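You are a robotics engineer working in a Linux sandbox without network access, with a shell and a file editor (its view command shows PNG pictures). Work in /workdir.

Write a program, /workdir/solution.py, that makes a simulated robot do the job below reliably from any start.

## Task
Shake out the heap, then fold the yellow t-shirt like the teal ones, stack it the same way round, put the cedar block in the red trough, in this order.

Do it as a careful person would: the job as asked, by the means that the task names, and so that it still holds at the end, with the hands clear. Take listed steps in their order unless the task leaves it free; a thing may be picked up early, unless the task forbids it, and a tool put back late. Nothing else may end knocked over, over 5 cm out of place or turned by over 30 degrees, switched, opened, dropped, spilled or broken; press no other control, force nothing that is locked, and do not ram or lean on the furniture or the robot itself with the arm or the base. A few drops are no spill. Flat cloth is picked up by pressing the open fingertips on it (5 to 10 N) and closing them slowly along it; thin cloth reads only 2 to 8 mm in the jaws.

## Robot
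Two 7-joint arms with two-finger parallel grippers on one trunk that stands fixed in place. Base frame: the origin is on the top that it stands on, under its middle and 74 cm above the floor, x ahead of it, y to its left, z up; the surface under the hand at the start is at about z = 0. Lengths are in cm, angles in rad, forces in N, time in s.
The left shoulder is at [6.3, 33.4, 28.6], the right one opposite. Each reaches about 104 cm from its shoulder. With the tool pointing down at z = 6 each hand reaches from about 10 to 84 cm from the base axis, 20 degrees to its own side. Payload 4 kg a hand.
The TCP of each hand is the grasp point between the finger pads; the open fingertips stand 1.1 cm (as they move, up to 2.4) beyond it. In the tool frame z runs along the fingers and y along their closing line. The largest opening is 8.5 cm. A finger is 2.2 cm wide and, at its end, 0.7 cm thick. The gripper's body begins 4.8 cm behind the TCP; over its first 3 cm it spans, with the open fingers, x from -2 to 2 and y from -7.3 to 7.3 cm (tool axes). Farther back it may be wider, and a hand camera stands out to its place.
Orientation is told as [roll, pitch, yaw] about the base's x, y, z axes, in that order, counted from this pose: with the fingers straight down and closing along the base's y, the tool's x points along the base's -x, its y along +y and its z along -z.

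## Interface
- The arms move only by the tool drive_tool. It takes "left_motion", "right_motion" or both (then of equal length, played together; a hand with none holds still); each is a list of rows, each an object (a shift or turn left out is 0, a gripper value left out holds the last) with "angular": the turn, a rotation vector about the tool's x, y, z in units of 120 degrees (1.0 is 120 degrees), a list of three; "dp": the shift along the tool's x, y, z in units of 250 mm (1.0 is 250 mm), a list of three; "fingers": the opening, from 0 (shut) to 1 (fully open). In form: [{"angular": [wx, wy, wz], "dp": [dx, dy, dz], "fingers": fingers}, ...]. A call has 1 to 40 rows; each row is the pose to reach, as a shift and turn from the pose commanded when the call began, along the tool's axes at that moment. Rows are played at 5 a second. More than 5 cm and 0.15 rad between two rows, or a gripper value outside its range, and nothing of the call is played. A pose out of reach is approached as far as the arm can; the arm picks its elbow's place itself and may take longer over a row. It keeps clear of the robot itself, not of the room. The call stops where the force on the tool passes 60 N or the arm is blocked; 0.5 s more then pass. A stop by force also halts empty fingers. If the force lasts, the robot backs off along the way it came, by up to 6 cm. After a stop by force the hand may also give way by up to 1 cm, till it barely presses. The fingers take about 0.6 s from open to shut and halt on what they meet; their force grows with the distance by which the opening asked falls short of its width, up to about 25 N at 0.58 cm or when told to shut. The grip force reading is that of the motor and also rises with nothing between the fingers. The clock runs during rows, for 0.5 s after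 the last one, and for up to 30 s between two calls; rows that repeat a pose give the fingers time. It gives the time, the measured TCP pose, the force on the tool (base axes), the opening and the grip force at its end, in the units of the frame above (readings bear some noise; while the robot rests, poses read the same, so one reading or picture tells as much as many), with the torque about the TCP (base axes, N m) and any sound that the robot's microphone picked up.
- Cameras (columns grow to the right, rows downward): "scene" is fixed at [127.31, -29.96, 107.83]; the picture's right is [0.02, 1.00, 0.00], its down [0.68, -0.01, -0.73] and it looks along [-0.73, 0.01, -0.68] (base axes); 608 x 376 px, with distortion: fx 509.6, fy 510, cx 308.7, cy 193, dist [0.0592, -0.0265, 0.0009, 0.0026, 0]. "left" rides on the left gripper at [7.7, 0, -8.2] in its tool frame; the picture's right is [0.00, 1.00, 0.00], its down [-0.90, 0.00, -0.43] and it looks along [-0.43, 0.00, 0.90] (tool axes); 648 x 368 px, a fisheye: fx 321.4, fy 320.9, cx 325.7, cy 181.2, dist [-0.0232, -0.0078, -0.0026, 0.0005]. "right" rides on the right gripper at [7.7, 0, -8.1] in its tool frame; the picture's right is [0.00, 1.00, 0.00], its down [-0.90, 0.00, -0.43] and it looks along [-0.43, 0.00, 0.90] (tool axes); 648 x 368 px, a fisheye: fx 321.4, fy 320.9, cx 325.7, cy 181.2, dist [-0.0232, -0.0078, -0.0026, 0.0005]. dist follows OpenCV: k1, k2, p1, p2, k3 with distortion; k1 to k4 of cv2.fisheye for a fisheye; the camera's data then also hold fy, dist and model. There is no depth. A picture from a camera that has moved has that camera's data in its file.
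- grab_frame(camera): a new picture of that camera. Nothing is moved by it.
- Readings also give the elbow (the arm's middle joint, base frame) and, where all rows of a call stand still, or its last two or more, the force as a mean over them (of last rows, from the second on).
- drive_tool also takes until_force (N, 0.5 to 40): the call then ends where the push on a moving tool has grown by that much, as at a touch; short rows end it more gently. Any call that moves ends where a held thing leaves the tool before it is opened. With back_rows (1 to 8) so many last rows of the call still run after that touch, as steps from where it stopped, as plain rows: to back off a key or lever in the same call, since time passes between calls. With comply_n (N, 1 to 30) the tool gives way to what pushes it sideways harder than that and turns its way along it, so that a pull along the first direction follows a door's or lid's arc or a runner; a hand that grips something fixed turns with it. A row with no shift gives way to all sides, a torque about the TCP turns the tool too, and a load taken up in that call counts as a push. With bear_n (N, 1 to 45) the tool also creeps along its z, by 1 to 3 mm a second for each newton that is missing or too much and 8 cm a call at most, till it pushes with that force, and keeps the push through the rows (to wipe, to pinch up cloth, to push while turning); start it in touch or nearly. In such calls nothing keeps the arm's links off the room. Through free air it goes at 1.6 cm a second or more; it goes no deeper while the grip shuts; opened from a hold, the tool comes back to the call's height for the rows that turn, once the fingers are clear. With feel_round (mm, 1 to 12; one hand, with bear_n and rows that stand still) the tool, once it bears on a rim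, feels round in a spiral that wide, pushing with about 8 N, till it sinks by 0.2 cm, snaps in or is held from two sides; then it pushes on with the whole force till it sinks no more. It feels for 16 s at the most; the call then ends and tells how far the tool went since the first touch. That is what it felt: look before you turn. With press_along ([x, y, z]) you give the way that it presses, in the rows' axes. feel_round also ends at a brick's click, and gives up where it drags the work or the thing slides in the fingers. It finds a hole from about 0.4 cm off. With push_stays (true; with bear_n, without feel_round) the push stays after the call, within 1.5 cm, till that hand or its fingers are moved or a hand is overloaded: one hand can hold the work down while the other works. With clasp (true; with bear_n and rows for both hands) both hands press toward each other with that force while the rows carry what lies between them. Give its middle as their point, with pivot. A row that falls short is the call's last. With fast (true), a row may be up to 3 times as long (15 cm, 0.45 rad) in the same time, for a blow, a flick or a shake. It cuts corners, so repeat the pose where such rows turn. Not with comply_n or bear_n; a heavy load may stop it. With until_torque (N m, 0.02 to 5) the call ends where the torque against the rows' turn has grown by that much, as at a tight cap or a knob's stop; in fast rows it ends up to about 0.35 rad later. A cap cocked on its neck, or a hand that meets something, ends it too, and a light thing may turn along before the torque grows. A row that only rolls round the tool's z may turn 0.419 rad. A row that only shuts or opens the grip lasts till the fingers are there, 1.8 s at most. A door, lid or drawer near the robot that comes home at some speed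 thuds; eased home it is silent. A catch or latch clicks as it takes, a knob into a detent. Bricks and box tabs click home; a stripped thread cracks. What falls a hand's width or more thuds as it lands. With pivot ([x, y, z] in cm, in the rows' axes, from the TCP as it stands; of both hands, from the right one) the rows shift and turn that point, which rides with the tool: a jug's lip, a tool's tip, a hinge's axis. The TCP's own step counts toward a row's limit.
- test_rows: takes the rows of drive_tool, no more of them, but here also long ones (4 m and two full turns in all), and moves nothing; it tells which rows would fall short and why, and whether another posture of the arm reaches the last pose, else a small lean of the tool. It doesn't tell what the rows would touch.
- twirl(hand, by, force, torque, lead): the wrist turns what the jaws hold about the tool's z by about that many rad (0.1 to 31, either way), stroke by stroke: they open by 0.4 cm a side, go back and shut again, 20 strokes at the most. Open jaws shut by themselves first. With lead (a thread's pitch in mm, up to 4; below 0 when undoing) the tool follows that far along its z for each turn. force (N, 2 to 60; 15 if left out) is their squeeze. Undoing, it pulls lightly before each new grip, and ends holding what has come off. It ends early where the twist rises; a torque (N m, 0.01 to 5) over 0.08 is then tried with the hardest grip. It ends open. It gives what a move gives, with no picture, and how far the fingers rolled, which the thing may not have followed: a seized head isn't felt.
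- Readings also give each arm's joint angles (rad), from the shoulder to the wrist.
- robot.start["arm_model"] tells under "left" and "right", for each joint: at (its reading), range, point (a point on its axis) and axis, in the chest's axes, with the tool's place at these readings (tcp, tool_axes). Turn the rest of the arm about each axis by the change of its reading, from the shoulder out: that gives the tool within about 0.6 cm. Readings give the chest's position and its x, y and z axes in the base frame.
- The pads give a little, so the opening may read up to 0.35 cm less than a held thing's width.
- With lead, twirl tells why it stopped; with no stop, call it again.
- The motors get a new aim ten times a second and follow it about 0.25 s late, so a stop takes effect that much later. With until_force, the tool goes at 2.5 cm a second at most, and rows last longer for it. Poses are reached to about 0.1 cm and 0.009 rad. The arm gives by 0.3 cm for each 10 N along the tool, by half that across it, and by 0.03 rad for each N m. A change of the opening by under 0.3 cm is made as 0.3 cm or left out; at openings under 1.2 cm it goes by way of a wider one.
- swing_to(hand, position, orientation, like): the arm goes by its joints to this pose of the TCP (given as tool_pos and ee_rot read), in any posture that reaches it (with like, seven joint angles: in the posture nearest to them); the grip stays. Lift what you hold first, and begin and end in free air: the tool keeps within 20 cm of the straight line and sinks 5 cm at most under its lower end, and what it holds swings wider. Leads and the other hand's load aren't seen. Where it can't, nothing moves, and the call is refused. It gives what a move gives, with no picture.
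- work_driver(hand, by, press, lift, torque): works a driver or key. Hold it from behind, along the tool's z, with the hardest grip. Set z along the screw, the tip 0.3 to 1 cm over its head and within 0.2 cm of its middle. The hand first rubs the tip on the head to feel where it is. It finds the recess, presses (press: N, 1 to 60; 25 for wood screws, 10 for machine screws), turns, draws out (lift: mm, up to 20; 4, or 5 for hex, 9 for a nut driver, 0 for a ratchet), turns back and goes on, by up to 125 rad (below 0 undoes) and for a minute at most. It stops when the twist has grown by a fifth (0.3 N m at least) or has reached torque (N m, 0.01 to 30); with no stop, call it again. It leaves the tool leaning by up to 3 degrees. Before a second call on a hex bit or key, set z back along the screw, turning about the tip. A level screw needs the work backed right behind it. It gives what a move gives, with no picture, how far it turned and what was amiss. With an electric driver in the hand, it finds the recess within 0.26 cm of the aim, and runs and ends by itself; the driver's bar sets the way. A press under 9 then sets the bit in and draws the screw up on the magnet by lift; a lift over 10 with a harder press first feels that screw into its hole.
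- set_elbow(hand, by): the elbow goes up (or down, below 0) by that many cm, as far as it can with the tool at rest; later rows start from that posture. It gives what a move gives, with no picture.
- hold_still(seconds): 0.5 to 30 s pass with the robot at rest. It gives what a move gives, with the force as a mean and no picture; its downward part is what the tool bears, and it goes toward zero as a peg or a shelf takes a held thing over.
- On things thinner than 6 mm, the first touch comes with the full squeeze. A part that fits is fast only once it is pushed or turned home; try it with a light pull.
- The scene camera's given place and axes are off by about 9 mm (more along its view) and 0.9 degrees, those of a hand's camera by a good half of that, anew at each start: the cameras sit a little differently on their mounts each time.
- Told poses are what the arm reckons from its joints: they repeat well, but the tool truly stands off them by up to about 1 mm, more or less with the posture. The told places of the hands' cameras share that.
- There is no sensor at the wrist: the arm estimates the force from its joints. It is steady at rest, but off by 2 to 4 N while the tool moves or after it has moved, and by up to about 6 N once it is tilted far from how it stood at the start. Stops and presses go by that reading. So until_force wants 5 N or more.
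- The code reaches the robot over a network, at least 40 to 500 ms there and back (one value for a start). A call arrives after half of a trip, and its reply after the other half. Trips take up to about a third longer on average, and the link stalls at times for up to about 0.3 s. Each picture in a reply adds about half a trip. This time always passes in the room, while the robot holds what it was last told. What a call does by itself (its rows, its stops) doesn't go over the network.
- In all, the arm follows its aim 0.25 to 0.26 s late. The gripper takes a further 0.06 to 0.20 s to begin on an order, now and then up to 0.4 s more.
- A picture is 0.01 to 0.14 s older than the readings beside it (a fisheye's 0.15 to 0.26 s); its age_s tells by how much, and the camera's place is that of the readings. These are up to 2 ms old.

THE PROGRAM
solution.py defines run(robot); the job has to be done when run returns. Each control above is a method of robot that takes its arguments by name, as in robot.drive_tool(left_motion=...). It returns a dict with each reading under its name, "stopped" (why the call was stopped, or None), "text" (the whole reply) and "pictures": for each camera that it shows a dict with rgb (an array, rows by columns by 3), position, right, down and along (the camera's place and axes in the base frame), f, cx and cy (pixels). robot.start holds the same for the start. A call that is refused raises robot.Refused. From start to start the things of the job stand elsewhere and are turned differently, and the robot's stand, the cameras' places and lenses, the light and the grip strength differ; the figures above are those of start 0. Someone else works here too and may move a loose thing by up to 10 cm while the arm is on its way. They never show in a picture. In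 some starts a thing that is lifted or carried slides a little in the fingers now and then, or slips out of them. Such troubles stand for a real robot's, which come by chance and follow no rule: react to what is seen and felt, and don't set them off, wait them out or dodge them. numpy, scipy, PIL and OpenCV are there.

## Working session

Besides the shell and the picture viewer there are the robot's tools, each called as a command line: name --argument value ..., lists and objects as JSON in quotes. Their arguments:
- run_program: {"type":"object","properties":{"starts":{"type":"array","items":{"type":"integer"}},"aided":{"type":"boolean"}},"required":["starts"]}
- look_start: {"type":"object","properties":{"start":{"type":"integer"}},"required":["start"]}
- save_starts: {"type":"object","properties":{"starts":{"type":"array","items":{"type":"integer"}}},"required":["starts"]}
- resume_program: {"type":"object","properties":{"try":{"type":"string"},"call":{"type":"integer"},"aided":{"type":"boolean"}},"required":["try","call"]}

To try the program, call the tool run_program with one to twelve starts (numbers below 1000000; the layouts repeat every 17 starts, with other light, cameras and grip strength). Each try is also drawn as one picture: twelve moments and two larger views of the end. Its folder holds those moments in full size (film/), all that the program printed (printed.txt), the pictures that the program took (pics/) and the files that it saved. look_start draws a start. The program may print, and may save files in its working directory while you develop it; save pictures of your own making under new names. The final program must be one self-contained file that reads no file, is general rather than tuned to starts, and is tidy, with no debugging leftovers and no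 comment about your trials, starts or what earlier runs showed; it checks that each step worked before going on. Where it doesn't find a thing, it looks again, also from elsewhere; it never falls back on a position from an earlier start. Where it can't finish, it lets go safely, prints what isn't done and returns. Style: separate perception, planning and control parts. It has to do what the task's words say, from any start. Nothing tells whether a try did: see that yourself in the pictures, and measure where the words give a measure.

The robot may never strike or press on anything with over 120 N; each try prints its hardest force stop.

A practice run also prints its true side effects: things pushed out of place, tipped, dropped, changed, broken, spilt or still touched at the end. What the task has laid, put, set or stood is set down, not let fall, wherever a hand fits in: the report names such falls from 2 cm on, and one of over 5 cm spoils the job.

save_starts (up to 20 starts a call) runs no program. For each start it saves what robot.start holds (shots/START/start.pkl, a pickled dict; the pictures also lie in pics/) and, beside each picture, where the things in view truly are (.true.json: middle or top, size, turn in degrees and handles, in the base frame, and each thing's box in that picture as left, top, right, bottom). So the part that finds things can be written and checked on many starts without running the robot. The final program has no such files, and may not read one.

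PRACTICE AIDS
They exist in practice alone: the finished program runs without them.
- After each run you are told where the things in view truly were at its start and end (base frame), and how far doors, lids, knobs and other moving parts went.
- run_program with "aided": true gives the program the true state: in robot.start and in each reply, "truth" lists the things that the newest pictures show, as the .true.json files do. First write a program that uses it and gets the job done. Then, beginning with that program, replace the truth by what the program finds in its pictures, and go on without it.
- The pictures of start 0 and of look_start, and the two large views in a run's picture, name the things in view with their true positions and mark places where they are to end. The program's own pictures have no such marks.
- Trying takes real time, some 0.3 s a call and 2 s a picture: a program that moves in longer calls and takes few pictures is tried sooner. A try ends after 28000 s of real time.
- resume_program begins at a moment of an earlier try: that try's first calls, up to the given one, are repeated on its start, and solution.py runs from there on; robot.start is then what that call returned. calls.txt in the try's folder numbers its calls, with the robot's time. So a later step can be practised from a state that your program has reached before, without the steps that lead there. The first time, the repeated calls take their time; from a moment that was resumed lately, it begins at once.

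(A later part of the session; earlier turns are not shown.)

```bash
cd /workdir; cat src/10_geometry.py src/20_perception.py src/25_shirt.py src/27_things.py
```

```text
"""Shake out the yellow t-shirt, fold it like the teal ones, stack it, put the block in the trough.

Lengths are in cm and angles in degrees. A tool pose is [x, y, z, yaw, lean_x, lean_y]: the
fingers point down, turned by yaw, and then lean toward the heading of (lean_x, lean_y).
"""
from collections import namedtuple
from itertools import combinations_with_replacement

import cv2
import numpy as np
from scipy import ndimage, optimize
from scipy.spatial import cKDTree
from scipy.spatial.transform import Rotation

# ======================================================================================
# Geometry of the robot and of its work table
# ======================================================================================

HANDS = ("left", "right")
OTHER = {"left": "right", "right": "left"}
SHOULDER = {"left": np.array([6.0, 33.0]), "right": np.array([6.0, -33.0])}
FINGERS_DOWN = np.diag([-1.0, 1.0, -1.0])
CAMERA_IN_TOOL = np.array([7.7, 0.0, -8.2])
FULL_OPENING = 8.5
SQUARE = np.array([(-0.5, -0.5), (0.5, -0.5), (0.5, 0.5), (-0.5, 0.5)])


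def unit(angle):
    return np.array([np.cos(np.radians(angle)), np.sin(np.radians(angle))])


def heading(vector):
    return float(np.degrees(np.arctan2(vector[1], vector[0])))


def length(vector):
    return np.linalg.norm(vector, axis=-1)


def normed(vector):
    return np.asarray(vector, float) / max(length(vector), 1e-9)


def left_of(vector):
    return np.array([-vector[1], vector[0]])


def nearest_turn(angle, to, period=360.0):
    """The angle, shifted by whole periods to lie nearest to another one."""
    return to + (angle - to + period / 2) % period - period / 2


def turned(points, angle):
    cos, sin = np.cos(np.radians(angle)), np.sin(np.radians(angle))
    return np.stack([cos * points[..., 0] - sin * points[..., 1],
                     sin * points[..., 0] + cos * points[..., 1]], axis=-1)


def resample(polygon, spacing):
    closed = np.vstack([polygon, polygon[:1]])
    run = np.r_[0.0, np.cumsum(length(np.diff(closed, axis=0)))]
    stations = np.arange(0.0, run[-1], spacing)
    return np.column_stack([np.interp(stations, run, closed[:, k]) for k in (0, 1)])


class Region:
    """A polygon that tells how far points lie outside it (below 0: inside)."""

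    def __init__(self, polygon, cell=0.2, margin=15.0):
        self.corner, self.cell = polygon.min(axis=0) - margin, cell
        columns, rows = ((np.ptp(polygon, axis=0) + 2 * margin) / cell).astype(int)
        mask = cv2.fillPoly(np.zeros((rows, columns), np.uint8),
                            [np.round((polygon - self.corner) / cell).astype(np.int32)], 1)
        self.field = cell * (ndimage.distance_transform_edt(1 - mask)
                             - ndimage.distance_transform_edt(mask))

    def outside(self, points):
        cells = (np.asarray(points) - self.corner) / self.cell
        return ndimage.map_coordinates(self.field, [cells[..., 1], cells[..., 0]], order=1,
                                       mode="nearest")


class Frame:
    """A place and direction on the table; y points to the collar."""

    def __init__(self, origin, up):
        self.origin, self.up = np.asarray(origin, float), normed(up)
        self.across = -left_of(self.up)

    def to_base(self, points):
        return self.origin + self.direction(points)

    def direction(self, vectors):
        return np.asarray(vectors, float) @ np.array([self.across, self.up])

    def to_local(self, points):
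        return (np.asarray(points) - self.origin) @ np.array([self.across, self.up]).T


# The robot is mounted aslant on its table: U runs along the table, V across it.
U, V = unit(-45.0), unit(45.0)
FAR_EDGE = 50.0  # along V; beyond it furniture stands higher than the table


def table_point(u, v):
    return u * U + v * V


def pose(xy, z, yaw, lean=(0.0, 0.0)):
    return np.array([xy[0], xy[1], z, yaw, lean[0], lean[1]], float)


def at_height(tool_pose, z):
    return np.r_[tool_pose[:2], z, tool_pose[3:]]


def shifted(tool_pose, shift):
    return tool_pose + np.r_[shift, np.zeros(6 - len(shift))]


def lean_matrix(lean):
    return Rotation.from_rotvec([lean[1], -lean[0], 0.0], degrees=True).as_matrix()


def tool_axes(tool_pose):
    spin = Rotation.from_euler("z", tool_pose[3], degrees=True).as_matrix()
    return lean_matrix(tool_pose[4:]) @ spin @ FINGERS_DOWN


def tip_reach(opening):
    """How far the fingertips stand beyond the TCP; they swing on an arc as they close."""
    link = 5.7
    return 2.4 - link + np.sqrt(link ** 2 - (opening / 2 - 0.55) ** 2)


# ======================================================================================
# Perception
# ======================================================================================

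def project(camera, points):
    """Pixel columns and rows of points in the base frame; negative where out of view."""
    ray = np.asarray(points, float) - camera["position"]
    x, y, z = (ray @ np.asarray(camera[axis]) for axis in ("right", "down", "along"))
    k = camera["dist"]
    if camera["model"] == "fisheye":
        radius = np.maximum(np.hypot(x, y), 1e-9)
        angle = np.arctan2(radius, z)
        scale = angle * np.polyval([k[3], k[2], k[1], k[0], 1.0], angle ** 2) / radius
        a, b, seen = x * scale, y * scale, angle < 1.05
    else:
        x, y = x / np.maximum(z, 1e-6), y / np.maximum(z, 1e-6)
        r2 = x * x + y * y
        scale = np.polyval([k[4], k[1], k[0], 1.0], r2)
        a = x * scale + 2 * k[2] * x * y + k[3] * (r2 + 2 * x * x)
        b = y * scale + 2 * k[3] * x * y + k[2] * (r2 + 2 * y * y)
        seen = r2 < 1.5
    return (np.where(seen, camera["f"] * a + camera["cx"], -99.0),
            np.where(seen, camera["fy"] * b + camera["cy"], -99.0))


class TopView:
    """A picture redrawn as a map of one level plane, with U to the right and V upward."""

    def __init__(self, camera, centre, half_size, z, cell=0.15):
        self.camera, self.cell, self.z = camera, cell, z
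        half_u, half_v = np.broadcast_to(half_size, 2)
        self.origin = np.asarray(centre) - half_u * U + half_v * V
        rows, columns = np.mgrid[:int(2 * half_v / cell), :int(2 * half_u / cell)]
        self.xy = self.to_base(np.dstack([columns, rows]))
        source = project(camera, np.dstack([self.xy, np.full(rows.shape, z)]))
        self.rgb = cv2.remap(np.ascontiguousarray(camera["rgb"]), source[0].astype(np.float32),
                             source[1].astype(np.float32), cv2.INTER_LINEAR)
        smooth = cv2.GaussianBlur(self.rgb.astype(np.float32), (0, 0), 0.8)
        red, green, blue = np.moveaxis(np.log(smooth + 4.0), 2, 0)
        self.lit = smooth.max(axis=2) > 35
        self.redness, self.warmth = self._against_wood(red - green, green - blue)

    def _against_wood(self, redness, warmth):
        """Tells colours as differences from the table's, which takes out the camera's cast."""
        wood = self.lit & (redness > 0.03) & (redness < 0.45) & (warmth > 0.1)
        wood &= (warmth - redness > -0.1) & (warmth - redness < 0.36)
        if not wood.any():
            return redness - 0.17, warmth - 0.3
        return redness - np.median(redness[wood]), warmth - np.median(warmth[wood])

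    def to_base(self, cells):
        cells = np.asarray(cells, float) * self.cell
        return self.origin + cells[..., :1] * U - cells[..., 1:] * V

    def to_cells(self, points):
        offset = (np.asarray(points) - self.origin) / self.cell
        return np.stack([offset @ U, -offset @ V], axis=-1)

    def sample(self, layer, points):
        cells = self.to_cells(points)
        return ndimage.map_coordinates(layer.astype(np.float32, copy=False),
                                       [cells[..., 1], cells[..., 0]], order=1, mode="nearest")

    def area(self, mask):
        return float(np.count_nonzero(mask)) * self.cell ** 2

    def morph(self, mask, operation, diameter):
        size = int(diameter / self.cell) | 1
        kernel = cv2.getStructuringElement(cv2.MORPH_ELLIPSE, (size, size))
        return cv2.morphologyEx(mask.astype(np.uint8), operation, kernel) > 0

    def blobs(self, mask, least_area):
        """The filled connected parts of a mask, largest first."""
        contours, _ = cv2.findContours(mask.astype(np.uint8), cv2.RETR_EXTERNAL,
                                       cv2.CHAIN_APPROX_NONE)
        large = [c for c in contours if cv2.contourArea(c) * self.cell ** 2 >= least_area]
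        return [cv2.drawContours(np.zeros(mask.shape, np.uint8), [c], 0, 1, -1) > 0
                for c in sorted(large, key=cv2.contourArea, reverse=True)]

    def outline(self, blob):
        contours, _ = cv2.findContours(blob.astype(np.uint8), cv2.RETR_EXTERNAL,
                                       cv2.CHAIN_APPROX_NONE)
        return self.to_base(max(contours, key=len)[:, 0])

    def rectangle(self, blob):
        """The frame (y along the long side) and the size of the least box round a blob."""
        centre, (first, second), angle = cv2.minAreaRect(self.outline(blob).astype(np.float32))
        return Frame(centre, unit(angle + 90.0 * (second > first))), np.sort([first, second])


class Cloth:
    """The yellow shirt as a top view shows it."""

    def __init__(self, view, mask, printed):
        self.view, self.mask, self.printed = view, mask, printed
        self.points = view.xy[mask]
        outline = ndimage.gaussian_filter1d(view.outline(mask), 1.5, axis=0, mode="wrap")
        self.edge, self.region = resample(outline, 1.0), Region(outline)
        self.area = view.area(mask)
        self.centre = self.points.mean(axis=0)
        self.print_place = view.xy[printed].mean(axis=0) if view.area(printed) > 3.0 else None

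    def bluntness(self, points, radius=4.0):
        """The share of cloth in a disc round each point: 0.5 at a straight edge, less at a tip."""
        coarse = self.view.xy[::3, ::3][self.mask[::3, ::3]]
        count = cKDTree(coarse).query_ball_point(points, radius, return_length=True)
        return count * (3 * self.view.cell) ** 2 / (np.pi * radius ** 2)

    def inward(self, point, radius=4.0):
        """The direction from a point of the outline into the cloth."""
        distance = length(self.points - point)
        return normed(self.points[distance < distance.min() + radius].mean(axis=0) - point)

    def reach(self, point, direction):
        """How far the cloth extends from a point in a direction."""
        offsets = self.points - point
        return (offsets[abs(offsets @ left_of(direction)) < 0.5] @ direction).max(initial=-99.0)


def find_cloth(view):
    yellow = view.lit & (view.warmth - view.redness > 0.2)
    yellow &= (view.redness < 0.17) & (view.redness > -0.35)
    yellow = view.morph(yellow, cv2.MORPH_OPEN, 0.5)
    parts = view.blobs(yellow, 60.0)
    if not parts:
        return None
    red = view.lit & (view.redness > 0.3) & (view.redness > view.warmth + 0.25)
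    rim = view.morph(parts[0], cv2.MORPH_DILATE, 2.0)
    printed = np.zeros_like(red)
    for patch in view.blobs(red, 0.5):
        if view.area(patch) < 60.0 and view.sample(rim, view.outline(patch)).mean() > 0.55:
            printed |= patch
    joined = view.morph(yellow | printed, cv2.MORPH_CLOSE, 1.3)
    return Cloth(view, view.blobs(joined, 60.0)[0], printed)


# The shirt's pattern: x across from its middle, y from the hem to the collar.
HALF_PATTERN = np.array([(0, 0), (14.3, 0), (14.3, 22), (17.7, 23), (22, 29.8), (14, 34.3),
                         (4.7, 38.5), (2.5, 37.6), (0, 37.4)], float)
SHIRT_LENGTH = HALF_PATTERN[:, 1].max()
PATTERN = np.vstack([HALF_PATTERN, HALF_PATTERN[-2:0:-1] * [-1, 1]])
PATTERN_EDGE, PATTERN_REGION = resample(PATTERN, 1.0), Region(PATTERN)
BODY_EDGE = PATTERN_EDGE[(PATTERN_EDGE[:, 1] < 17.0) | (abs(PATTERN_EDGE[:, 0]) < 10.0)]
PATTERN_MIDDLE, PRINT_PLACE = np.array([0.0, 20.0]), np.array([0.0, 26.3])


class Layout:
    """The pattern lying on the table with at most one fold.

    Its numbers are the place (x, y) and heading of the fold line, with the cloth on its left, the
    line's heading in the pattern, and its distance from the pattern's middle. A table of such
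    numbers stands for many layouts at once.
    """

    def __init__(self, numbers):
        self.numbers = np.asarray(numbers, float)
        spread = self.numbers[..., None, :]
        self.place, self.line, self.slant = spread[..., :2], spread[..., 2], spread[..., 3]
        self.offset = spread[..., 4:] * [0.0, 1.0]

    def from_fold(self, pattern_points):
        return turned(np.asarray(pattern_points) - PATTERN_MIDDLE, -self.slant) + self.offset

    def to_base(self, pattern_points):
        local = self.from_fold(pattern_points)
        local[..., 1] = abs(local[..., 1])
        return self.place + turned(local, self.line)

    def _outside_pattern(self, local):
        return PATTERN_REGION.outside(turned(local - self.offset, self.slant) + PATTERN_MIDDLE)

    def outside(self, points):
        local = turned(points - self.place, -self.line)
        layers = np.minimum(self._outside_pattern(local), self._outside_pattern(local * [1, -1]))
        return np.maximum(layers, -local[..., 1])

    def lies_free(self, pattern_points):
        """Whether a pinch at these points would catch no other part of the shirt."""
        local = self.from_fold(pattern_points)
        return (abs(local[..., 1]) < 2.5) | (self._outside_pattern(local * [1, -1]) > 2.0)

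    def misfit(self, cloth, thinning=1):
        parts = [self.outside(cloth.edge[::thinning]),
                 np.maximum(cloth.region.outside(self.to_base(PATTERN_EDGE[::thinning])), 0.0)]
        if cloth.print_place is not None:
            off = length(self.to_base([PRINT_PLACE]) - cloth.print_place)
            parts += [np.maximum(off - 2.0, 0.0)] * (20 // thinning)
        return np.concatenate(parts, axis=-1)

    def cost(self, cloth, thinning=1):
        return np.mean(np.sqrt(1.0 + self.misfit(cloth, thinning) ** 2) - 1.0, axis=-1)


def fit_layouts(cloth):
    """Layouts that explain the outline, best first."""
    hull = cv2.convexHull(cloth.edge.astype(np.float32))
    corners = cv2.approxPolyDP(hull, 1.5, True)[:, 0]
    shapes = np.array([(0, 0, 0, slant, offset) for slant in range(0, 360, 10)
                       for offset in np.arange(0.5, 26.0, 1.5)])
    inner = np.mgrid[-22:23:2, 1:39:2].reshape(2, -1).T
    middles = Layout(shapes).to_base(inner[PATTERN_REGION.outside(inner) < 0]).mean(axis=1)
    guesses = []
    for first, second in zip(corners, np.roll(corners, -1, axis=0)):
        along = normed(second - first)
        for slide in (-2.5, 0.0, 2.5) if length(second - first) > 12.0 else ():
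            station = (cloth.centre - first) @ along + slide - middles[:, :1]
            guesses.append(np.c_[first + station * along, shapes[:, 2] + heading(along), shapes[:, 3:]])
    if not guesses:
        return []
    guesses = np.vstack(guesses)
    costs, fits = Layout(guesses).cost(cloth, 4), []
    for _ in range(8):
        guess = guesses[costs.argmin()]
        costs[(guesses[:, 2] == guess[2]) & (abs(nearest_turn(guesses[:, 3] - guess[3], 0)) < 25)] = np.inf
        fits.append(Layout(optimize.least_squares(
            lambda numbers: Layout(numbers).misfit(cloth), guess, loss="soft_l1",
            x_scale=[1, 1, 4, 4, 1], max_nfev=25).x))
    return sorted(fits, key=lambda layout: layout.cost(cloth))


def recognise(cloth):
    """The layout that the shirt lies in, unless it is too crumpled to tell."""
    layouts = fit_layouts(cloth) if cloth.area > 560.0 else []
    return layouts[0] if layouts and layouts[0].cost(cloth) < (0.8 if cloth.area > 850.0 else 0.5) else None


def fit_body(cloth, layout):
    """A flat shirt's frame, from the hem's middle to the collar's, and its edges' worst misfit."""
    def misfit(numbers):
        marks = BODY_EDGE + np.outer(BODY_EDGE[:, 1] > 30.0, [numbers[3], 0.0])
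        return cloth.region.outside(Frame(numbers[:2], unit(numbers[2])).to_base(marks))

    belly, chest = layout.to_base([(0, 10), (0, 20)])
    best = optimize.least_squares(misfit, np.r_[2 * belly - chest, heading(chest - belly), 0.0],
                                  loss="soft_l1", f_scale=0.5, x_scale=[1, 1, 4, 1]).x
    collar = Frame(best[:2], unit(best[2])).direction([best[3], SHIRT_LENGTH])
    return Frame(best[:2], collar), max(np.percentile(abs(misfit(best)), 96), abs(best[3]) / 1.5)


class Packet:
    """A folded shirt, fitted to an outline; its frame stands in its middle."""

    def __init__(self, outline, collar_guess):
        edge = resample(outline, 0.5)

        def misfit(numbers):
            local = Frame(numbers[:2], unit(numbers[2])).to_local(edge)
            half_width, half_length, collar = numbers[3:]
            shoulders = PATTERN_REGION.outside(local + [-collar, SHIRT_LENGTH - half_length])
            return np.max([abs(local[:, 0]) - half_width, -half_length - local[:, 1], shoulders], axis=0)

        best = optimize.least_squares(lambda numbers: np.r_[misfit(numbers), 0.3 * numbers[5]],
                                      np.r_[edge.mean(axis=0), heading(collar_guess), 9, 10, 0],
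                                      loss="soft_l1", f_scale=0.5, x_scale=[1, 1, 4, 1, 1, 1]).x
        self.frame, self.size = Frame(best[:2], unit(best[2])), 2 * best[3:5]
        self.collar_offset, self.ragged = best[5], float(abs(misfit(best)).max())


def find_pile(view):
    """The outline of the teal pile."""
    piles = view.blobs(view.lit & (view.redness < -0.5), 100.0)
    return view.outline(piles[0]) if piles else None


def find_pile_print(view):
    """The place of the red print on the top teal shirt."""
    for pile in view.blobs(view.lit & (view.redness < -0.5), 100.0):
        for patch in view.blobs(pile & (view.redness > 0.0), 8.0):
            return view.xy[patch].mean(axis=0)
    return None


def find_trough(view):
    """The frame and size of the trough's red floor, which a thing in it may cut in two."""
    red = view.morph(view.lit & (view.redness > 0.7) & (view.warmth < 0.1), cv2.MORPH_OPEN, 1.5)
    parts = view.blobs(red, 15.0)
    for first, second in combinations_with_replacement(parts, 2):
        frame, size = view.rectangle(first | second)
        if 4.5 < size[0] < 8.5 and 20.0 < size[1] < 26.0:
            return frame, size
    return None


BLOCK_SIZE, BLOCK_HEIGHT = np.array([3.6, 5.0]), 2.4


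def find_block(view):
    """The frame of the cedar block; y runs along its long side."""
    brown = view.lit & (view.redness < 0.72) & (view.warmth > -0.08)
    brown &= view.warmth < np.minimum(view.redness, 0.3)
    found = []
    for least_redness in (0.1, 0.14, 0.18, 0.23):
        cedar = view.morph(brown & (view.redness > least_redness), cv2.MORPH_OPEN, 1.2)
        for blob in view.blobs(cedar, 9.0):
            frame, size = view.rectangle(blob)
            off = abs(size - BLOCK_SIZE).max() + 4.0 * (1.0 - view.area(blob) / size.prod())
            if off < 2.0 and np.percentile(view.redness[blob], 80) > 0.2:
                found.append((off, frame))
    return min(found, key=lambda item: item[0])[1] if found else None


def find_clutter(view):
    """Points of the orange napkin."""
    orange = view.lit & (view.redness > 0.17) & (view.warmth > 0.32)
    return view.xy[view.morph(orange, cv2.MORPH_OPEN, 0.6)][::7]


def remounted(camera, error):
    """The camera's data after a shift and a turn, both given in its own axes."""
    axes = np.column_stack([camera[axis] for axis in ("right", "down", "along")])
    right, down, along = (axes @ Rotation.from_rotvec(error[3:], degrees=True).as_matrix()).T
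    return {**camera, "position": camera["position"] + axes @ error[:3],
            "right": right, "down": down, "along": along}


def fit_mount(sightings):
    """A camera's mounting error, from (camera, place) sightings of one landmark.

    Also gives the landmark and the mean misfit in pixels.
    """
    def misfit(numbers):
        return np.concatenate([np.subtract(project(remounted(camera, numbers[:6]), numbers[6:]),
                                           project(camera, place)) for camera, place in sightings])

    best = optimize.least_squares(lambda numbers: np.r_[misfit(numbers), 1.5 * numbers[:6]],
                                  np.r_[np.zeros(6), sightings[0][1]], loss="soft_l1").x
    return best[:6], best[6:], float(abs(misfit(best)).mean())
```

```bash
cd /workdir; cat src/30_reach.py src/32_plans.py
```

```text
# ======================================================================================
# Planning
# ======================================================================================

UPPER_ARM, FOREARM, HAND_LENGTH, SHOULDER_HEIGHT = 42.1, 31.4, 31.0, 28.6
HAND_SPHERES = np.array([(0, 0, -1, 3), (0, 4.5, -6.5, 2.8), (0, -4.5, -6.5, 2.8), (8.5, 3, -10, 3),
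                         (8.5, -3, -10, 3), (0, 0, -12, 4.8), (0, 0, -18, 4.8), (0, 0, -25, 4.8),
                         (0, 0, -31, 5.5)], float)
POSTS = (((0.0, 0.0), 7.0, 10.0), ((0.0, 0.0), 3.5, 200.0),
         (SHOULDER["left"], 7.0, 36.0), (SHOULDER["right"], 7.0, 36.0))


def easy_yaw(hand, xy):
    """The yaw at which the last joint stands in the middle of its range."""
    return heading(np.asarray(xy[:2]) - SHOULDER[hand]) + 180.0


def in_reach(hand, tool_pose):
    fingers = tool_axes(tool_pose)[:, 2]
    wrist = tool_pose[:3] - HAND_LENGTH * fingers - np.r_[SHOULDER[hand], SHOULDER_HEIGHT]
    span = length(wrist)
    if not 25.0 < span < 72.0 or abs(tool_pose[3] - heading(wrist) - 180.0) > 165.0:
        return False
    rise = np.arcsin(wrist[2] / span) - np.arccos(
        (FOREARM ** 2 + span ** 2 - UPPER_ARM ** 2) / (2 * FOREARM * span))
    forearm = np.r_[normed(wrist[:2]) * np.cos(rise), np.sin(rise)]
    return forearm @ fingers > np.cos(np.radians(111.0))


def leaned_to_reach(hand, tool_pose):
    """The pose with as little more lean as the arm needs to get there."""
    outward = normed(tool_pose[:2] - SHOULDER[hand])
    for lean in sorted(range(-24, 46, 3), key=abs):
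        leaned = shifted(tool_pose, np.r_[0, 0, 0, 0, lean * outward])
        if in_reach(hand, leaned):
            return leaned
    return tool_pose


def hand_spheres(tool_pose):
    return tool_pose[:3] + HAND_SPHERES[:, :3] @ tool_axes(tool_pose).T, HAND_SPHERES[:, 3]


def has_room(tool_pose):
    centres, radii = hand_spheres(tool_pose)
    lowest = centres[:, 2] - radii
    hits = (centres[:, :2] @ V + radii > FAR_EDGE) & (lowest < 17.0)
    for place, radius, height in POSTS:
        hits |= (length(centres[:, :2] - place) < radius + radii) & (lowest < height)
    return not hits.any()


def possible(hand, tool_pose):
    return in_reach(hand, tool_pose) and has_room(tool_pose)


def hands_apart(poses):
    (left, radii), (right, _) = (hand_spheres(poses[hand]) for hand in HANDS)
    return (length(left[:, None] - right) - radii - radii[:, None]).min() > 2.0


def view_pose(target, height, yaw, lean=(0.0, 0.0)):
    """The tool pose that puts its camera above a target."""
    turned_only = pose((0, 0), 0, yaw, lean)
    return shifted(turned_only, np.r_[target, height] - tool_axes(turned_only) @ CAMERA_IN_TOOL)


class Tray:
    """The tray with the pile in it, as far as it is in the way of a pinch on the table."""

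    def __init__(self, pile, pile_top, trough, trough_size):
        self.pile, self.pile_top, self.trough = pile, pile_top, trough
        ends = [pile.frame.to_base(SQUARE * pile.size), trough.to_base(SQUARE * trough_size)]
        local = trough.to_local(np.vstack(ends))
        low, high = local.min(axis=0) - 0.8, local.max(axis=0) + 0.8
        self.region = Region(trough.to_base((low + high) / 2 + SQUARE * (high - low)))


class Grip:
    """A pinch just inside the cloth's edge, closing across that edge."""

    def __init__(self, edge_point, inward, depth):
        self.place, self.inward = edge_point + depth * inward, inward

    @classmethod
    def on(cls, cloth, edge_point, depth=0.9):
        sharpness = max(0.5 - cloth.bluntness(edge_point), 0.0)
        return cls(edge_point, cloth.inward(edge_point), depth + 2.4 * sharpness)

    def poses(self, hand, tray):
        """The tool poses that a hand can pinch in, each with a cost."""
        if tray.region.outside([self.place])[0] < 3.0:
            return []
        easy = easy_yaw(hand, self.place)
        square = nearest_turn(heading(self.inward) + 90.0, easy, 180.0)
        options = [(abs(skew) * 6.0, pose(self.place, 2.5, square + half + skew))
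                   for half in (0, -180, 180) for skew in (0, -20, 20, -40, 40, -65, 65)]
        return [(cost + abs(p[3] - easy), p) for cost, p in options if possible(hand, p)]


class Pinch:
    """The grips and the tool poses of one hand or of both."""

    def __init__(self, grips, poses):
        self.grips, self.poses = grips, poses


class Bar:
    """Two hands that move as if a bar joined them; its heading runs from right to left."""

    def __init__(self, poses):
        self.first = poses
        between = poses["left"][:2] - poses["right"][:2]
        self.heading, self.span = nearest_turn(heading(between), 90.0), length(between)
        self.middle = poses["right"][:2] + between / 2

    def poses(self, middle, z, bar_heading, span=None, lean=(0.0, 0.0)):
        half = unit(bar_heading) * (span or self.span) / 2
        return {hand: leaned_to_reach(hand, pose(
            middle + side * half, z, self.first[hand][3] + bar_heading - self.heading, lean))
            for hand, side in zip(HANDS, (1, -1))}


def plan_pair(grips, tray, later):
    """A pinch of two grips by both hands such that the poses that follow it are possible too."""
    options = []
    for left, right in (grips, grips[::-1]):
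        crossing = abs(nearest_turn(heading(left.place - right.place), 90.0) - 90.0)
        if crossing < 95.0:
            options += [(crossing + a + b, Pinch({"left": left, "right": right}, {"left": p, "right": q}))
                        for a, p in left.poses("left", tray) for b, q in right.poses("right", tray)]
    for _, pinch in sorted(options, key=lambda option: option[0]):
        if hands_apart(pinch.poses) and all(
                hands_apart(then) and all(possible(hand, then[hand]) for hand in HANDS)
                for then in later(pinch)):
            return pinch
    return None


class Runway:
    """A line along which cloth that hangs so far below the hands is drawn onto the table."""

    def __init__(self, end, direction, drop, lean=0.0):
        self.direction, self.drop = direction, drop
        self.bar_heading = nearest_turn(heading(direction) + 90.0, 90.0, 180.0)
        self.stations = [(end - (drop - 1.0) * direction, drop + 2.0, 0.0 * direction),
                         (end - 5.0 * direction, 6.0, -lean * direction),
                         (end, 3.0, -lean * direction)]

    def poses(self, bar, span=None):
        return [bar.poses(xy, z, self.bar_heading, span, lean) for xy, z, lean in self.stations]


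# The shirt is folded face down, lying where both hands reach all of it.
WORK_MIDDLE, HEM_PLACE, HEMWARD = table_point(27, 23), table_point(44.5, 29.5), unit(-25.0)
ONE_HAND_WAY = {"left": Runway(table_point(6, 22), -U, 42.0),
                "right": Runway(table_point(53, 27), U, 48.0)}
WIDE_WAY = Runway(table_point(30, 38), V, 34.0)
TURN_OVER_WAY = Runway(table_point(27, 40), unit(50.0), 39.0)

# Places on the pattern by which two hands can hold the shirt spread out.
Hold = namedtuple("Hold", "marks at_corners way")
HOLDS = {"shoulders": Hold([(-11.5, 35.4), (11.5, 35.4)], False,
                           Runway(HEM_PLACE - 34.5 * HEMWARD, -HEMWARD, 36.0)),
         "hem": Hold([(-14.3, 0), (14.3, 0)], True, Runway(HEM_PLACE - HEMWARD, HEMWARD, 37.0, 20.0)),
         "one side": Hold([(14.3, 0), (18.5, 29)], True, TURN_OVER_WAY),
         "other side": Hold([(-14.3, 0), (-18.5, 29)], True, TURN_OVER_WAY),
         "sleeves": Hold([(-22, 29.8), (22, 29.8)], True, WIDE_WAY)}
Spread = namedtuple("Spread", "name pinch way widest")


def tips_toward(cloth, direction):
    """The outline's points, those first that stand out most in a direction."""
    return cloth.edge[np.argsort(10.0 * cloth.bluntness(cloth.edge) - cloth.edge @ direction)]


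def plan_hang(cloth, tray, direction):
    """One hand's pinch of a tip of the cloth."""
    for tip in tips_toward(cloth, direction):
        grip = Grip.on(cloth, tip, 1.2)
        for hand in ("right", "left"):
            options = grip.poses(hand, tray)
            if options:
                return Pinch({hand: grip}, {hand: min(options, key=lambda option: option[0])[1]})
    return None


def plan_spread(name, grips, tray, way, widest):
    pinch = plan_pair(grips, tray, lambda option: way.poses(Bar(option.poses))[::-2])
    return pinch and Spread(name, pinch, way, widest)


def plan_stretch(cloth, tray):
    """A spread by both ends of a long bundle."""
    grips = [Grip.on(cloth, tips_toward(cloth, side * U)[0], 1.2) for side in (1, -1)]
    return plan_spread("ends", grips, tray, WIDE_WAY, 50.0)


def plan_hold(cloth, layout, tray, name):
    hold, grips = HOLDS[name], []
    if not layout.lies_free(hold.marks).all():
        return None
    for place in layout.to_base(hold.marks):
        distance = length(cloth.edge - place)
        nearest = np.argmin(distance + 14.0 * hold.at_corners * cloth.bluntness(cloth.edge))
        if distance[nearest] > 4.5:
            return None
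        grips.append(Grip.on(cloth, cloth.edge[nearest]))
    widest = length(np.subtract(*hold.marks)) + 6.0 if cloth.area > 750.0 else 50.0
    return plan_spread(name, grips, tray, hold.way, None if cloth.area > FLAT_AREA else widest)


def holds_to_try(cloth, layout, last):
    """The holds that bring a shirt nearer to lying flat and face down, best first."""
    names = list(HOLDS)
    belly, chest = layout.to_base([(0, 10), (0, 20)])
    if cloth.area > FLAT_AREA and cloth.print_place is not None and (belly - chest) @ HEMWARD > 8.0:
        near_side = min(names[2:4], key=lambda name: layout.to_base(HOLDS[name].marks).sum(axis=0) @ V)
        names.insert(0, near_side)
    return [name for name in names if name != last]


FLAT_AREA = 1000.0
FOLD_OPENING, FOLD_BITE = 3.2, 2.5
HALF_WIDTH_AT_HEM, HALF_WIDTH_AT_CHEST, CROSS_FOLD = 8.2, 8.6, 18.0
SIDE_LEAN = 25.0


FoldStyle = namedtuple("FoldStyle", "arch lean landing splay")


class Fold:
    """Two hands carry an edge over in an arc, each to its mirror place across the crease."""

    def __init__(self, pinch, radii, direction, style):
        self.pinch, self.radii, self.direction, self.style = pinch, radii, direction, style

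    def poses(self, progress):
        over, up = (1.0 - np.cos(np.pi * progress)) / 2, np.sin(np.pi * progress)
        poses = {}
        for hand, grip in self.pinch.grips.items():
            radius = self.radii[grip]
            poses[hand] = leaned_to_reach(hand, pose(
                grip.place + FOLD_OPENING / 2 * grip.inward + 2 * radius * over * self.direction,
                2.7 + (self.style.landing - 2.7) * over + max(self.style.arch * radius, 3.0) * up,
                self.pinch.poses[hand][3], -self.style.lean * progress * self.direction))
        return poses


def plan_fold(cloth, tray, crease, direction, style):
    """A fold in a direction, about the line through two points."""
    radii = {}
    for point, splay in zip(crease, (style.splay, -style.splay)):
        reach = cloth.reach(point, -direction)
        grip = Grip(point - reach * direction, turned(direction, splay), FOLD_BITE - FOLD_OPENING / 2)
        radii[grip] = reach - FOLD_BITE * grip.inward @ direction
    if min(radii.values()) < 1.0:
        return None
    pinch = plan_pair(list(radii), tray, lambda option: [
        Fold(option, radii, direction, style).poses(progress) for progress in (1.0, 0.5)])
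    return pinch and Fold(pinch, radii, direction, style)


def plan_side_fold(cloth, shirt, tray, side):
    crease = shirt.to_base([(side * HALF_WIDTH_AT_HEM, 2.2), (side * HALF_WIDTH_AT_CHEST, 28.5)])
    return plan_fold(cloth, tray, crease, -side * shirt.across, FoldStyle(0.75, SIDE_LEAN, 3.4, 0.0))


def plan_cross_fold(cloth, shirt, tray):
    crease = shirt.to_base([(-7.8, CROSS_FOLD), (7.8, CROSS_FOLD)])
    return plan_fold(cloth, tray, crease, -shirt.up, FoldStyle(0.78, 0.0, 3.6, 25.0))


def foldable_frame(cloth, layout, tray, tries):
    """The shirt's frame if it lies flat, face down and in reach; many tries make it less fussy."""
    if cloth.area < FLAT_AREA or cloth.print_place is not None:
        return None
    shirt, misfit = fit_body(cloth, layout)
    sleeves = min(cloth.reach(shirt.to_base((0, 28.5)), side * shirt.across) for side in (1, -1))
    ease = 0.2 * max(tries - 3, 0)
    if misfit > 1.2 + ease or sleeves < 16.0 - ease or shirt.up @ HEMWARD > -0.9:
        return None
    return shirt if all(plan_side_fold(cloth, shirt, tray, side) for side in (1, -1)) else None


def side_is_folded(cloth, shirt, side):
    edge = [cloth.reach(shirt.to_base((0, y)), side * shirt.across) for y in range(2, 35, 2)]
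    return 7.0 < min(edge) and max(edge) < 10.5


CARRY_ROW, CARRY_TILT, CARRY_DEPTH = 1.5, 20.0, 0.8


def carry_poses(frame, span, z, back_lean):
    """Both hands at the sides of a packet, leaning so that the left arm reaches the pile."""
    return {hand: pose(frame.to_base((-side * span / 2, CARRY_ROW)), z,
                       nearest_turn(heading(frame.up), 0.0) + 180.0,
                       frame.direction((side * CARRY_TILT, -back_lean)))
            for hand, side in zip(HANDS, (1, -1))}


def plan_block_grasp(block, clutter, tray):
    """The pose and the width at which the fingers have most room round the block."""
    options = []
    for width, closing, bonus in zip(BLOCK_SIZE, (block.across, block.up), (0.0, 0.3)):
        fingers = block.origin + np.outer([-1, 1], closing) * (width / 2 + 2.0)
        room = min(tray.region.outside(fingers).min(), 3.0,
                   length(fingers[:, None] - clutter).min(initial=9.0))
        away = heading(block.origin - tray.pile.frame.origin) + 180.0
        yaw = nearest_turn(heading(closing) + 90.0, away, 180.0)
        grasp = pose(block.origin, 0.5 + tip_reach(width), nearest_turn(yaw, easy_yaw("right", block.origin)))
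        options.append((room + bonus + 9.0 * possible("right", grasp), grasp, width))
    return max(options, key=lambda option: option[0])[1:]
```

```bash
cd /workdir; cat src/40_control.py dev/trace.py dev/hook.py dev/v1.py dev/o.py
```

```text
# ======================================================================================
# Control
# ======================================================================================

class StepFailed(Exception):
    """A step did not have the effect that it was meant to have."""


class Leg:
    """One straight stretch of a move: goal poses and openings by hand."""

    def __init__(self, poses=None, openings=None, rows=1):
        self.poses, self.openings, self.rows = poses or {}, openings or {}, rows


class Arms:
    """Moves in the base frame, on top of the robot's tool-frame rows."""

    PARKED = {"left": pose((30, 44), 32, 190), "right": pose((46, -42), 32, 170)}

    def __init__(self, robot):
        self.robot, self.reading = robot, robot.start
        self.yaw = {h: heading(self.position(h)[:2] - SHOULDER[h]) + 180.0 for h in HANDS}

    def position(self, hand):
        return np.array(self.reading[hand + "_tool_pos"], float)

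    def axes(self, hand):
        return Rotation.from_euler("xyz", self.reading[hand + "_ee_rot"]).as_matrix() @ FINGERS_DOWN

    def opening(self, hand):
        return self.reading[hand + "_opening"]

    def pose(self, hand):
        axes = self.axes(hand)
        lean = normed(axes[:2, 2]) * np.degrees(np.arccos(np.clip(-axes[2, 2], -1, 1)))
        yaw = heading((lean_matrix(lean).T @ axes @ FINGERS_DOWN)[:, 0])
        return np.r_[self.position(hand), nearest_turn(yaw, self.yaw[hand]), lean]

    def poses(self, hands):
        return {hand: self.pose(hand) for hand in hands}

    def _paths(self, legs, step, turn):
        hands = [h for h in HANDS if any(h in leg.poses or h in leg.openings for leg in legs)]
        now, paths = self.poses(hands), {hand: [] for hand in hands}
        for leg in legs:
            change = {h: leg.poses.get(h, now[h]) - now[h] for h in hands}
            need = [max(length(c[:3]) / step, (abs(c[3]) + length(c[4:])) / turn)
                    for c in change.values()]
            count = max(leg.rows, int(np.ceil(max(need))))
            for h in hands:
                paths[h] += [(now[h] + change[h] * (k + 1) / count, leg.openings.get(h))
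                             for k in range(count)]
                now[h] = now[h] + change[h]
        return paths

    def _rows(self, hand, path):
        origin, to_tool, rows = self.position(hand), self.axes(hand).T, []
        for goal, opening in path:
            turn = Rotation.from_matrix(to_tool @ tool_axes(goal)).as_rotvec(degrees=True)
            row = {"dp": (to_tool @ (goal[:3] - origin) / 25.0).tolist(),
                   "angular": (turn / 120.0).tolist()}
            if opening is not None:
                row["fingers"] = float(np.clip(opening / FULL_OPENING, 0.0, 1.0))
            rows.append(row)
        return rows

    def drive(self, *legs, step=4.5, slack=3.0, **options):
        """Plays the legs. Fails where a hand ends off its goal, unless a touch is to end it."""
        pace = 3 if options.get("fast") else 1
        paths = self._paths(legs, step * pace, 7.5 * pace)
        for first in range(0, len(next(iter(paths.values()))), 40):
            part = {hand: path[first:first + 40] for hand, path in paths.items()}
            self.reading = self.robot.drive_tool(
                **{h + "_motion": self._rows(h, path) for h, path in part.items()}, **options)
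            self.yaw.update({h: path[-1][0][3] for h, path in part.items()})
            if "until_force" in options and self.reading["stopped"]:
                return
            off = max(length(path[-1][0][:3] - self.position(h)) for h, path in part.items())
            if off > slack:
                raise StepFailed(self.reading["stopped"] or "a hand fell short of its goal")

    def travel(self, hand, goal, elbow_out=0.0):
        """Takes a hand through free air to a pose, with the elbow up or so many rad outward."""
        if length(self.pose(hand) - goal) < 1.0:
            return
        bearing = heading(goal[:2] - SHOULDER[hand])
        side = 1.0 if hand == "left" else -1.0
        like = [-side * np.radians(bearing) - elbow_out, 0.5, -elbow_out, 1.5, 0.0, 1.1,
                side * np.radians(np.clip(180.0 + bearing - goal[3], -170.0, 170.0))]
        orientation = Rotation.from_matrix(tool_axes(goal) @ FINGERS_DOWN).as_euler("xyz")
        try:
            self.reading = self.robot.swing_to(hand=hand, position=goal[:3].tolist(),
                                               orientation=orientation.tolist(),
                                               like=[float(q) for q in like])
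            self.yaw[hand] = goal[3]
        except self.robot.Refused:
            self.drive(Leg({hand: goal}))
        if length(self.position(hand) - goal[:3]) > 2.0:
            raise StepFailed("a hand did not arrive")

    def park(self, hand):
        self.travel(hand, self.PARKED[hand])

    def set_opening(self, hands, opening):
        if any(abs(self.opening(hand) - opening) > 0.4 for hand in hands):
            self.drive(Leg(openings=dict.fromkeys(hands, opening)))

    def holds_cloth(self, hand):
        return 0.08 < self.opening(hand) < 2.2

    def check_hold(self, hands):
        if not all(self.holds_cloth(hand) for hand in hands):
            raise StepFailed("the cloth is not in the fingers")

    def pinch(self, goals, opening, surface=0.7, force=7.0, slides=None):
        """Presses the open fingertips on the cloth and closes them, sliding so far meanwhile."""
        spread = dict.fromkeys(goals, opening)
        touch = surface + tip_reach(opening)
        self.drive(*(Leg({h: at_height(goal, z) for h, goal in goals.items()}, spread)
                     for z in (touch + 5.0, touch + 1.5, touch)))
        here, closing = self.poses(goals), []
        widths = np.linspace(opening, 0.0, int(round(opening / 0.8)) + 1)[1:]
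        for row, width in enumerate([*widths, 0.0, 0.0]):
            # The slight turn keeps a row from waiting for the fingers.
            closing.append(Leg({h: shifted(here[h], np.r_[
                (1.0 - width / opening) * (slides[h] if slides else np.zeros(2)), 0, 0.6 * (-1) ** row])
                for h in goals}, dict.fromkeys(goals, width)))
        self.drive(Leg(openings=spread, rows=2), *closing, bear_n=force, slack=5.0)

    def release(self, hands, opening=3.2, clear=20.0):
        backed = {h: shifted(p, -4.0 * tool_axes(p)[:, 2]) for h, p in self.poses(hands).items()}
        raised = {h: pose(p[:2], max(clear, p[2]), p[3], p[4:]) for h, p in backed.items()}
        self.drive(Leg(openings=dict.fromkeys(hands, opening)), Leg(backed, rows=2), Leg(raised),
                   slack=10.0)


class Eyes:
    """Takes the pictures. The right hand's camera does the measuring."""

    # Yaw, lean and the landmark's place in the tool frame, for finding the camera's mount.
    SIGHTS = ((150, (10, -6), (0, 0, 34)), (60, (0, 0), (2, -14, 20)), (15, (0, -18), (0, 0, 13)),
              (70, (-20, 0), (-2, 8, 16)), (150, (0, 0), (-2, 16, 28)), (150, (0, 0), (2, -16, 20)),
              (230, (10, 18), (0, 0, 12)), (240, (-6, 12), (-2, 16, 34)), (295, (-14, 10), (1, 0, 24)))

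    def __init__(self, arms):
        self.arms, self.mount = arms, np.zeros(6)

    def view(self, camera, centre, half_size, z):
        picture = self.arms.robot.grab_frame(camera=camera)["pictures"][camera]
        return TopView(remounted(picture, self.mount) if camera == "right" else picture,
                       centre, half_size, z)

    def look_down(self, target, height, z, half_size=26.0, hand="right", yaw=None):
        """The top view from a hand's camera straight above a target."""
        yaw = easy_yaw(hand, target) if yaw is None else yaw
        self.arms.travel(hand, leaned_to_reach(hand, view_pose(target, height, yaw, -18.0 * unit(yaw))))
        self.arms.set_opening([hand], FULL_OPENING)
        return self.view(hand, target, half_size, z)

    def search(self, find, z):
        """Looks over the whole table, from one place after another, and yields what is found."""
        for target in (None, table_point(30, 24), table_point(64, 0), table_point(62, 28)):
            found = find(self.view("scene", table_point(40, 13), (48, 40), z) if target is None
                         else self.look_down(target, 50.0, z, 38.0))
            if found is not None:
                yield found

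    def calibrate(self, near):
        """Finds the right camera's mount from the pile's print; gives that print's place."""
        landmark, sightings = np.r_[near, 4.5], []
        for yaw, lean, in_tool in self.SIGHTS:
            sight = pose((0, 0), 0, yaw, lean)
            sight[:3] = landmark - tool_axes(sight) @ in_tool
            if possible("right", sight):
                self.arms.travel("right", sight)
                view = self.view("right", landmark[:2], 22.0, landmark[2])
                place = find_pile_print(view)
                if place is not None:
                    landmark = np.r_[place, landmark[2]]
                    sightings.append((view.camera, landmark))
        if len(sightings) >= 6:
            mount, landmark, misfit = fit_mount(sightings)
            if misfit < 1.0:
                self.mount = mount
                return landmark
        return None

    def tray(self, near, pile_top):
        for turn in (0, 60, -60):
            view = self.look_down(near + 4.0 * V, 46.0, pile_top - 0.8, 30.0,
                                  yaw=easy_yaw("right", near) + turn)
            outline, mark = find_pile(view), find_pile_print(view)
            trough = find_trough(TopView(view.camera, near, 34.0, 1.1))
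            if mark is not None and trough:
                return Tray(Packet(outline, outline.mean(axis=0) - mark), pile_top, *trough)
        raise StepFailed("the pile and the trough are not in view")

    def cloth(self, z=0.7):
        """The shirt in the work area, or else from close above wherever it lies."""
        self.arms.park("left")
        cloth = find_cloth(self.look_down(table_point(27, 23), 56.0, z, (42.0, 34.0), yaw=225.0))
        if cloth and cloth.centre @ V > 8.0 and abs(cloth.centre @ U - 28.0) < 22.0:
            return cloth
        return self.heap()

    def heap(self):
        for rough in self.search(find_cloth, 3.0):
            hand = "left" if rough.centre @ U < 40.0 else "right"
            self.arms.park(OTHER[hand])
            yaw = 180.0 if rough.centre[0] < 25.0 else easy_yaw(hand, rough.centre)
            hover = pose(rough.centre + [max(21.0 - rough.centre[0], 0.0), 2.0], 30.0, yaw)
            self.arms.travel(hand, leaned_to_reach(hand, hover))
            self.arms.set_opening([hand], FULL_OPENING)
            cloth = find_cloth(self.view(hand, rough.centre, 28.0, 1.5))
            if cloth:
                return cloth
        raise StepFailed("the yellow shirt is not in view")



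# ---- development tracing ----
_G={}
def _r(x): return np.round(x,1).tolist()
def _wrap(name,before=None,after=None,owner=None):
    f=getattr(owner,name) if owner else globals()[name]
    def g(*a,**k):
        if before: before(*a,**k)
        r=f(*a,**k)
        if after: after(r,*a,**k)
        return r
    if owner: setattr(owner,name,g)
    else: globals()[name]=g
def _tag(t): _G["robot"].tag=t.replace(" ","")
def _mark(arms,pinch,*a,**k):
    with open(_G["robot"].last+".txt","a") as f:
        for p in pinch.poses.values(): _b.print(*p[:2],file=f)
_wrap("__init__",after=lambda r,s,robot:_G.update(robot=robot,job=s),owner=Job)
_wrap("take",before=_mark,after=lambda r,arms,p,*a,**k:print("took",[arms.opening(h) for h in p.poses]))
_wrap("shake_and_lay",before=lambda a,h:(print("DO hang"),_tag("hang")))
_wrap("spread_out",before=lambda a,s:(print("DO",s.name),_tag(s.name)))
_wrap("fold_over",before=lambda a,f:(print("DO fold"),_tag("fold")))
_wrap("carry_to_pile",before=lambda *a:(print("DO carry"),_tag("stack")))
_wrap("tray",before=lambda *a:_tag("tray"),after=lambda r,s,*a:print("MOUNT",np.round(s.mount,2).tolist(),_r(r.pile.frame.origin),_r(r.pile_top)),owner=Eyes)
_wrap("put_block",before=lambda *a:(print("DO block"),_tag("block")),owner=Job)
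_wrap("recognise",after=lambda r,c:print("SEE",round(c.area),r and round(float(r.cost(c)),2),"up" if c.print_place is not None else ""))
_wrap("fit_body",after=lambda r,c,l:print("BODY",_r(r[1]),_r([c.reach(r[0].to_base((0,28.5)),s*r[0].across) for s in (1,-1)]),_r([r[0].origin@U,r[0].origin@V,heading(r[0].up)])))
_wrap("side_is_folded",after=lambda r,c,F,s:print("SIDE",r,_r([c.reach(F.to_base((0,y)),s*F.across) for y in range(2,35,4)])))
_wrap("__init__",after=lambda r,s,*a:print("PACKET",_r(s.frame.origin),_r(heading(s.frame.up)),_r(s.size),_r(s.collar_offset),_r(s.ragged)),owner=Packet)

# ---- development hook ----
import time as _time, pickle as _pickle, os as _os, builtins as _b, traceback as _tb
def print(*a):
    with open("log.txt","a") as f: _b.print(*a,file=f)
class _Proxy:
    def __init__(s,r):
        s._r=r; s.Refused=r.Refused; s.start=r.start; s.n=0; s.k=0; s.t0=_time.time(); s.truth=None; s.tag=""; s.all={}
        if "left_tool_pos" not in s.start: s.start=s.hold_still(seconds=.5)
        s._truth(s.start)
    def _truth(s,r):
        for t in r.get("truth") or []:
            s.all[t["name"]]=t
            if t["name"].startswith("yellow"): s.truth=t
    def __getattr__(s,name):
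        def f(**kw):
            s.k+=1
            try: r=getattr(s._r,name)(**kw)
            except s.Refused as e: print(f"#{s.k} {name} REFUSED",str(e)[:200]); raise
            if name=="grab_frame":
                s.n+=1; s._truth(r); c=kw["camera"]
                s.last=f"s{s.n:02d}_{c}_{s.tag}"; cam=r["pictures"][c]
                _pickle.dump({"cam":remounted(cam,_G["job"].eyes.mount) if c=="right" and "job" in _G else cam,"truth":r.get("truth"),"call":s.k},open(s.last+".pkl","wb"))
                t=s.truth if r.get("truth") else None
                print(f"#{s.k} SHOT {s.n} {c} {s.tag}", *( [t.get("own_corners"),t.get("neck"),t.get("lies_open"),t.get("top_z")] if t else []))
            elif name=="test_rows":
                if "short" in r["text"]: print(f"#{s.k} test:",r["text"][:160])
            else:
                hs=[h for h in HANDS if h+"_motion" in kw or kw.get("hand")==h]
                ex=[l[:170] for l in r["text"].split("\n") if not l.startswith(("time","left_","right_","chest","left joints","right joints","stops so far"))]
                print(f"#{s.k} {name[:5]} t{r['time']:.0f} w{_time.time()-s.t0:.0f}",*[f"{h[0]}{np.round(r[h+'_tool_pos'],1).tolist()} f{r[h+'_ft_force']} o{r[h+'_opening']} g{r[h+'_gripper_force']:.0f} q{np.round(r[h+'_joint angles'],1)[[0,2,6]].tolist()}".replace(", ",",") for h in hs],*(["!!",*ex] if ex else []))
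            return r
        return f
_run=run
def run(robot):
    try: _run(_Proxy(robot))
    except Exception: print("CRASH",_tb.format_exc())
import os as _os
_K=int(_os.getcwd().split("start")[-1]) if "start" in _os.getcwd() else 0
FOLD_OPENING,FOLD_BITE,SIDE_LEAN=[(3.2,2.5,25),(2.4,1.8,25),(3.2,2.2,45)][_K%3]
# ortho montage of saved shots:  o.py cols scale files...   (env RAW=1: raw pictures; WIN=u,v,hu,hv; Z; FIT=1)
import sys,pickle,glob,os,time; sys.path.insert(0,'/workdir/dev')
from mont import mont
for f in sorted(glob.glob('/workdir/src/[123]*.py')): exec(open(f).read())
ims=[];ls=[]; W=[float(v) for v in os.environ.get('WIN','29,23,31,27').split(',')]; sc=float(sys.argv[2])
for f in sys.argv[3:]:
    if f=='-': ims.append(np.zeros_like(ims[0])); continue
    if not os.path.exists(f): continue
    d=pickle.load(open(f,'rb')); c=d['cam']; lab=''
    if c['model']!='fisheye' or 'raw' in f or os.environ.get('RAW'): o=cv2.resize(c['rgb'],None,fx=sc,fy=sc,interpolation=cv2.INTER_AREA if sc<1 else cv2.INTER_CUBIC)
    else:
        tv=TopView(c,table_point(*W[:2]),W[2:],float(os.environ.get('Z',.8)),.15/sc); o=tv.rgb; px=lambda p:tuple(int(round(v)) for v in tv.to_cells(np.array(p[:2])))
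        for u in range(-10,90,10):
            for v in range(-30,56,10): cv2.circle(o,px(table_point(u,v)),1 if u*v==0 else 0,(0,0,255),-1)
        if os.environ.get('FIT'):
            C=find_cloth(TopView(c,table_point(30,21),(42,34),.8)); Ls=fit_layouts(C) if C else []
            if Ls:
                cv2.polylines(o,[np.array([px(p) for p in Ls[0].to_base(PATTERN_EDGE)])],True,(0,90,255),1); lab=f' c{Ls[0].cost(C):.2f} a{C.area:.0f}'
        for t in d['truth'] or []:
            if t['name'].startswith('yellow'):
                for k,p in zip('hHSsn',t['own_corners']+[t['neck']]):
                    cv2.circle(o,px(p),1,(255,0,255),-1); cv2.putText(o,k,px(p),0,.42,(160,0,255),1)
        if os.path.exists(f[:-4]+'.txt'):
            for l in open(f[:-4]+'.txt'): cv2.circle(o,px([float(x) for x in l.split()[:2]]),4,(255,0,0),1)
    o=np.ascontiguousarray(o[...,::-1]); cv2.putText(o,f.split('/')[-2].split('start')[-1][:9]+' '+f.split('/')[-1][1:-4].replace('_right','').replace('_left','')+lab,(2,12),0,.42,(0,0,0),1); ims.append(o)
mont(ims,int(sys.argv[1]),os.environ.get('OUT','/workdir/dev/m0.png'))
```

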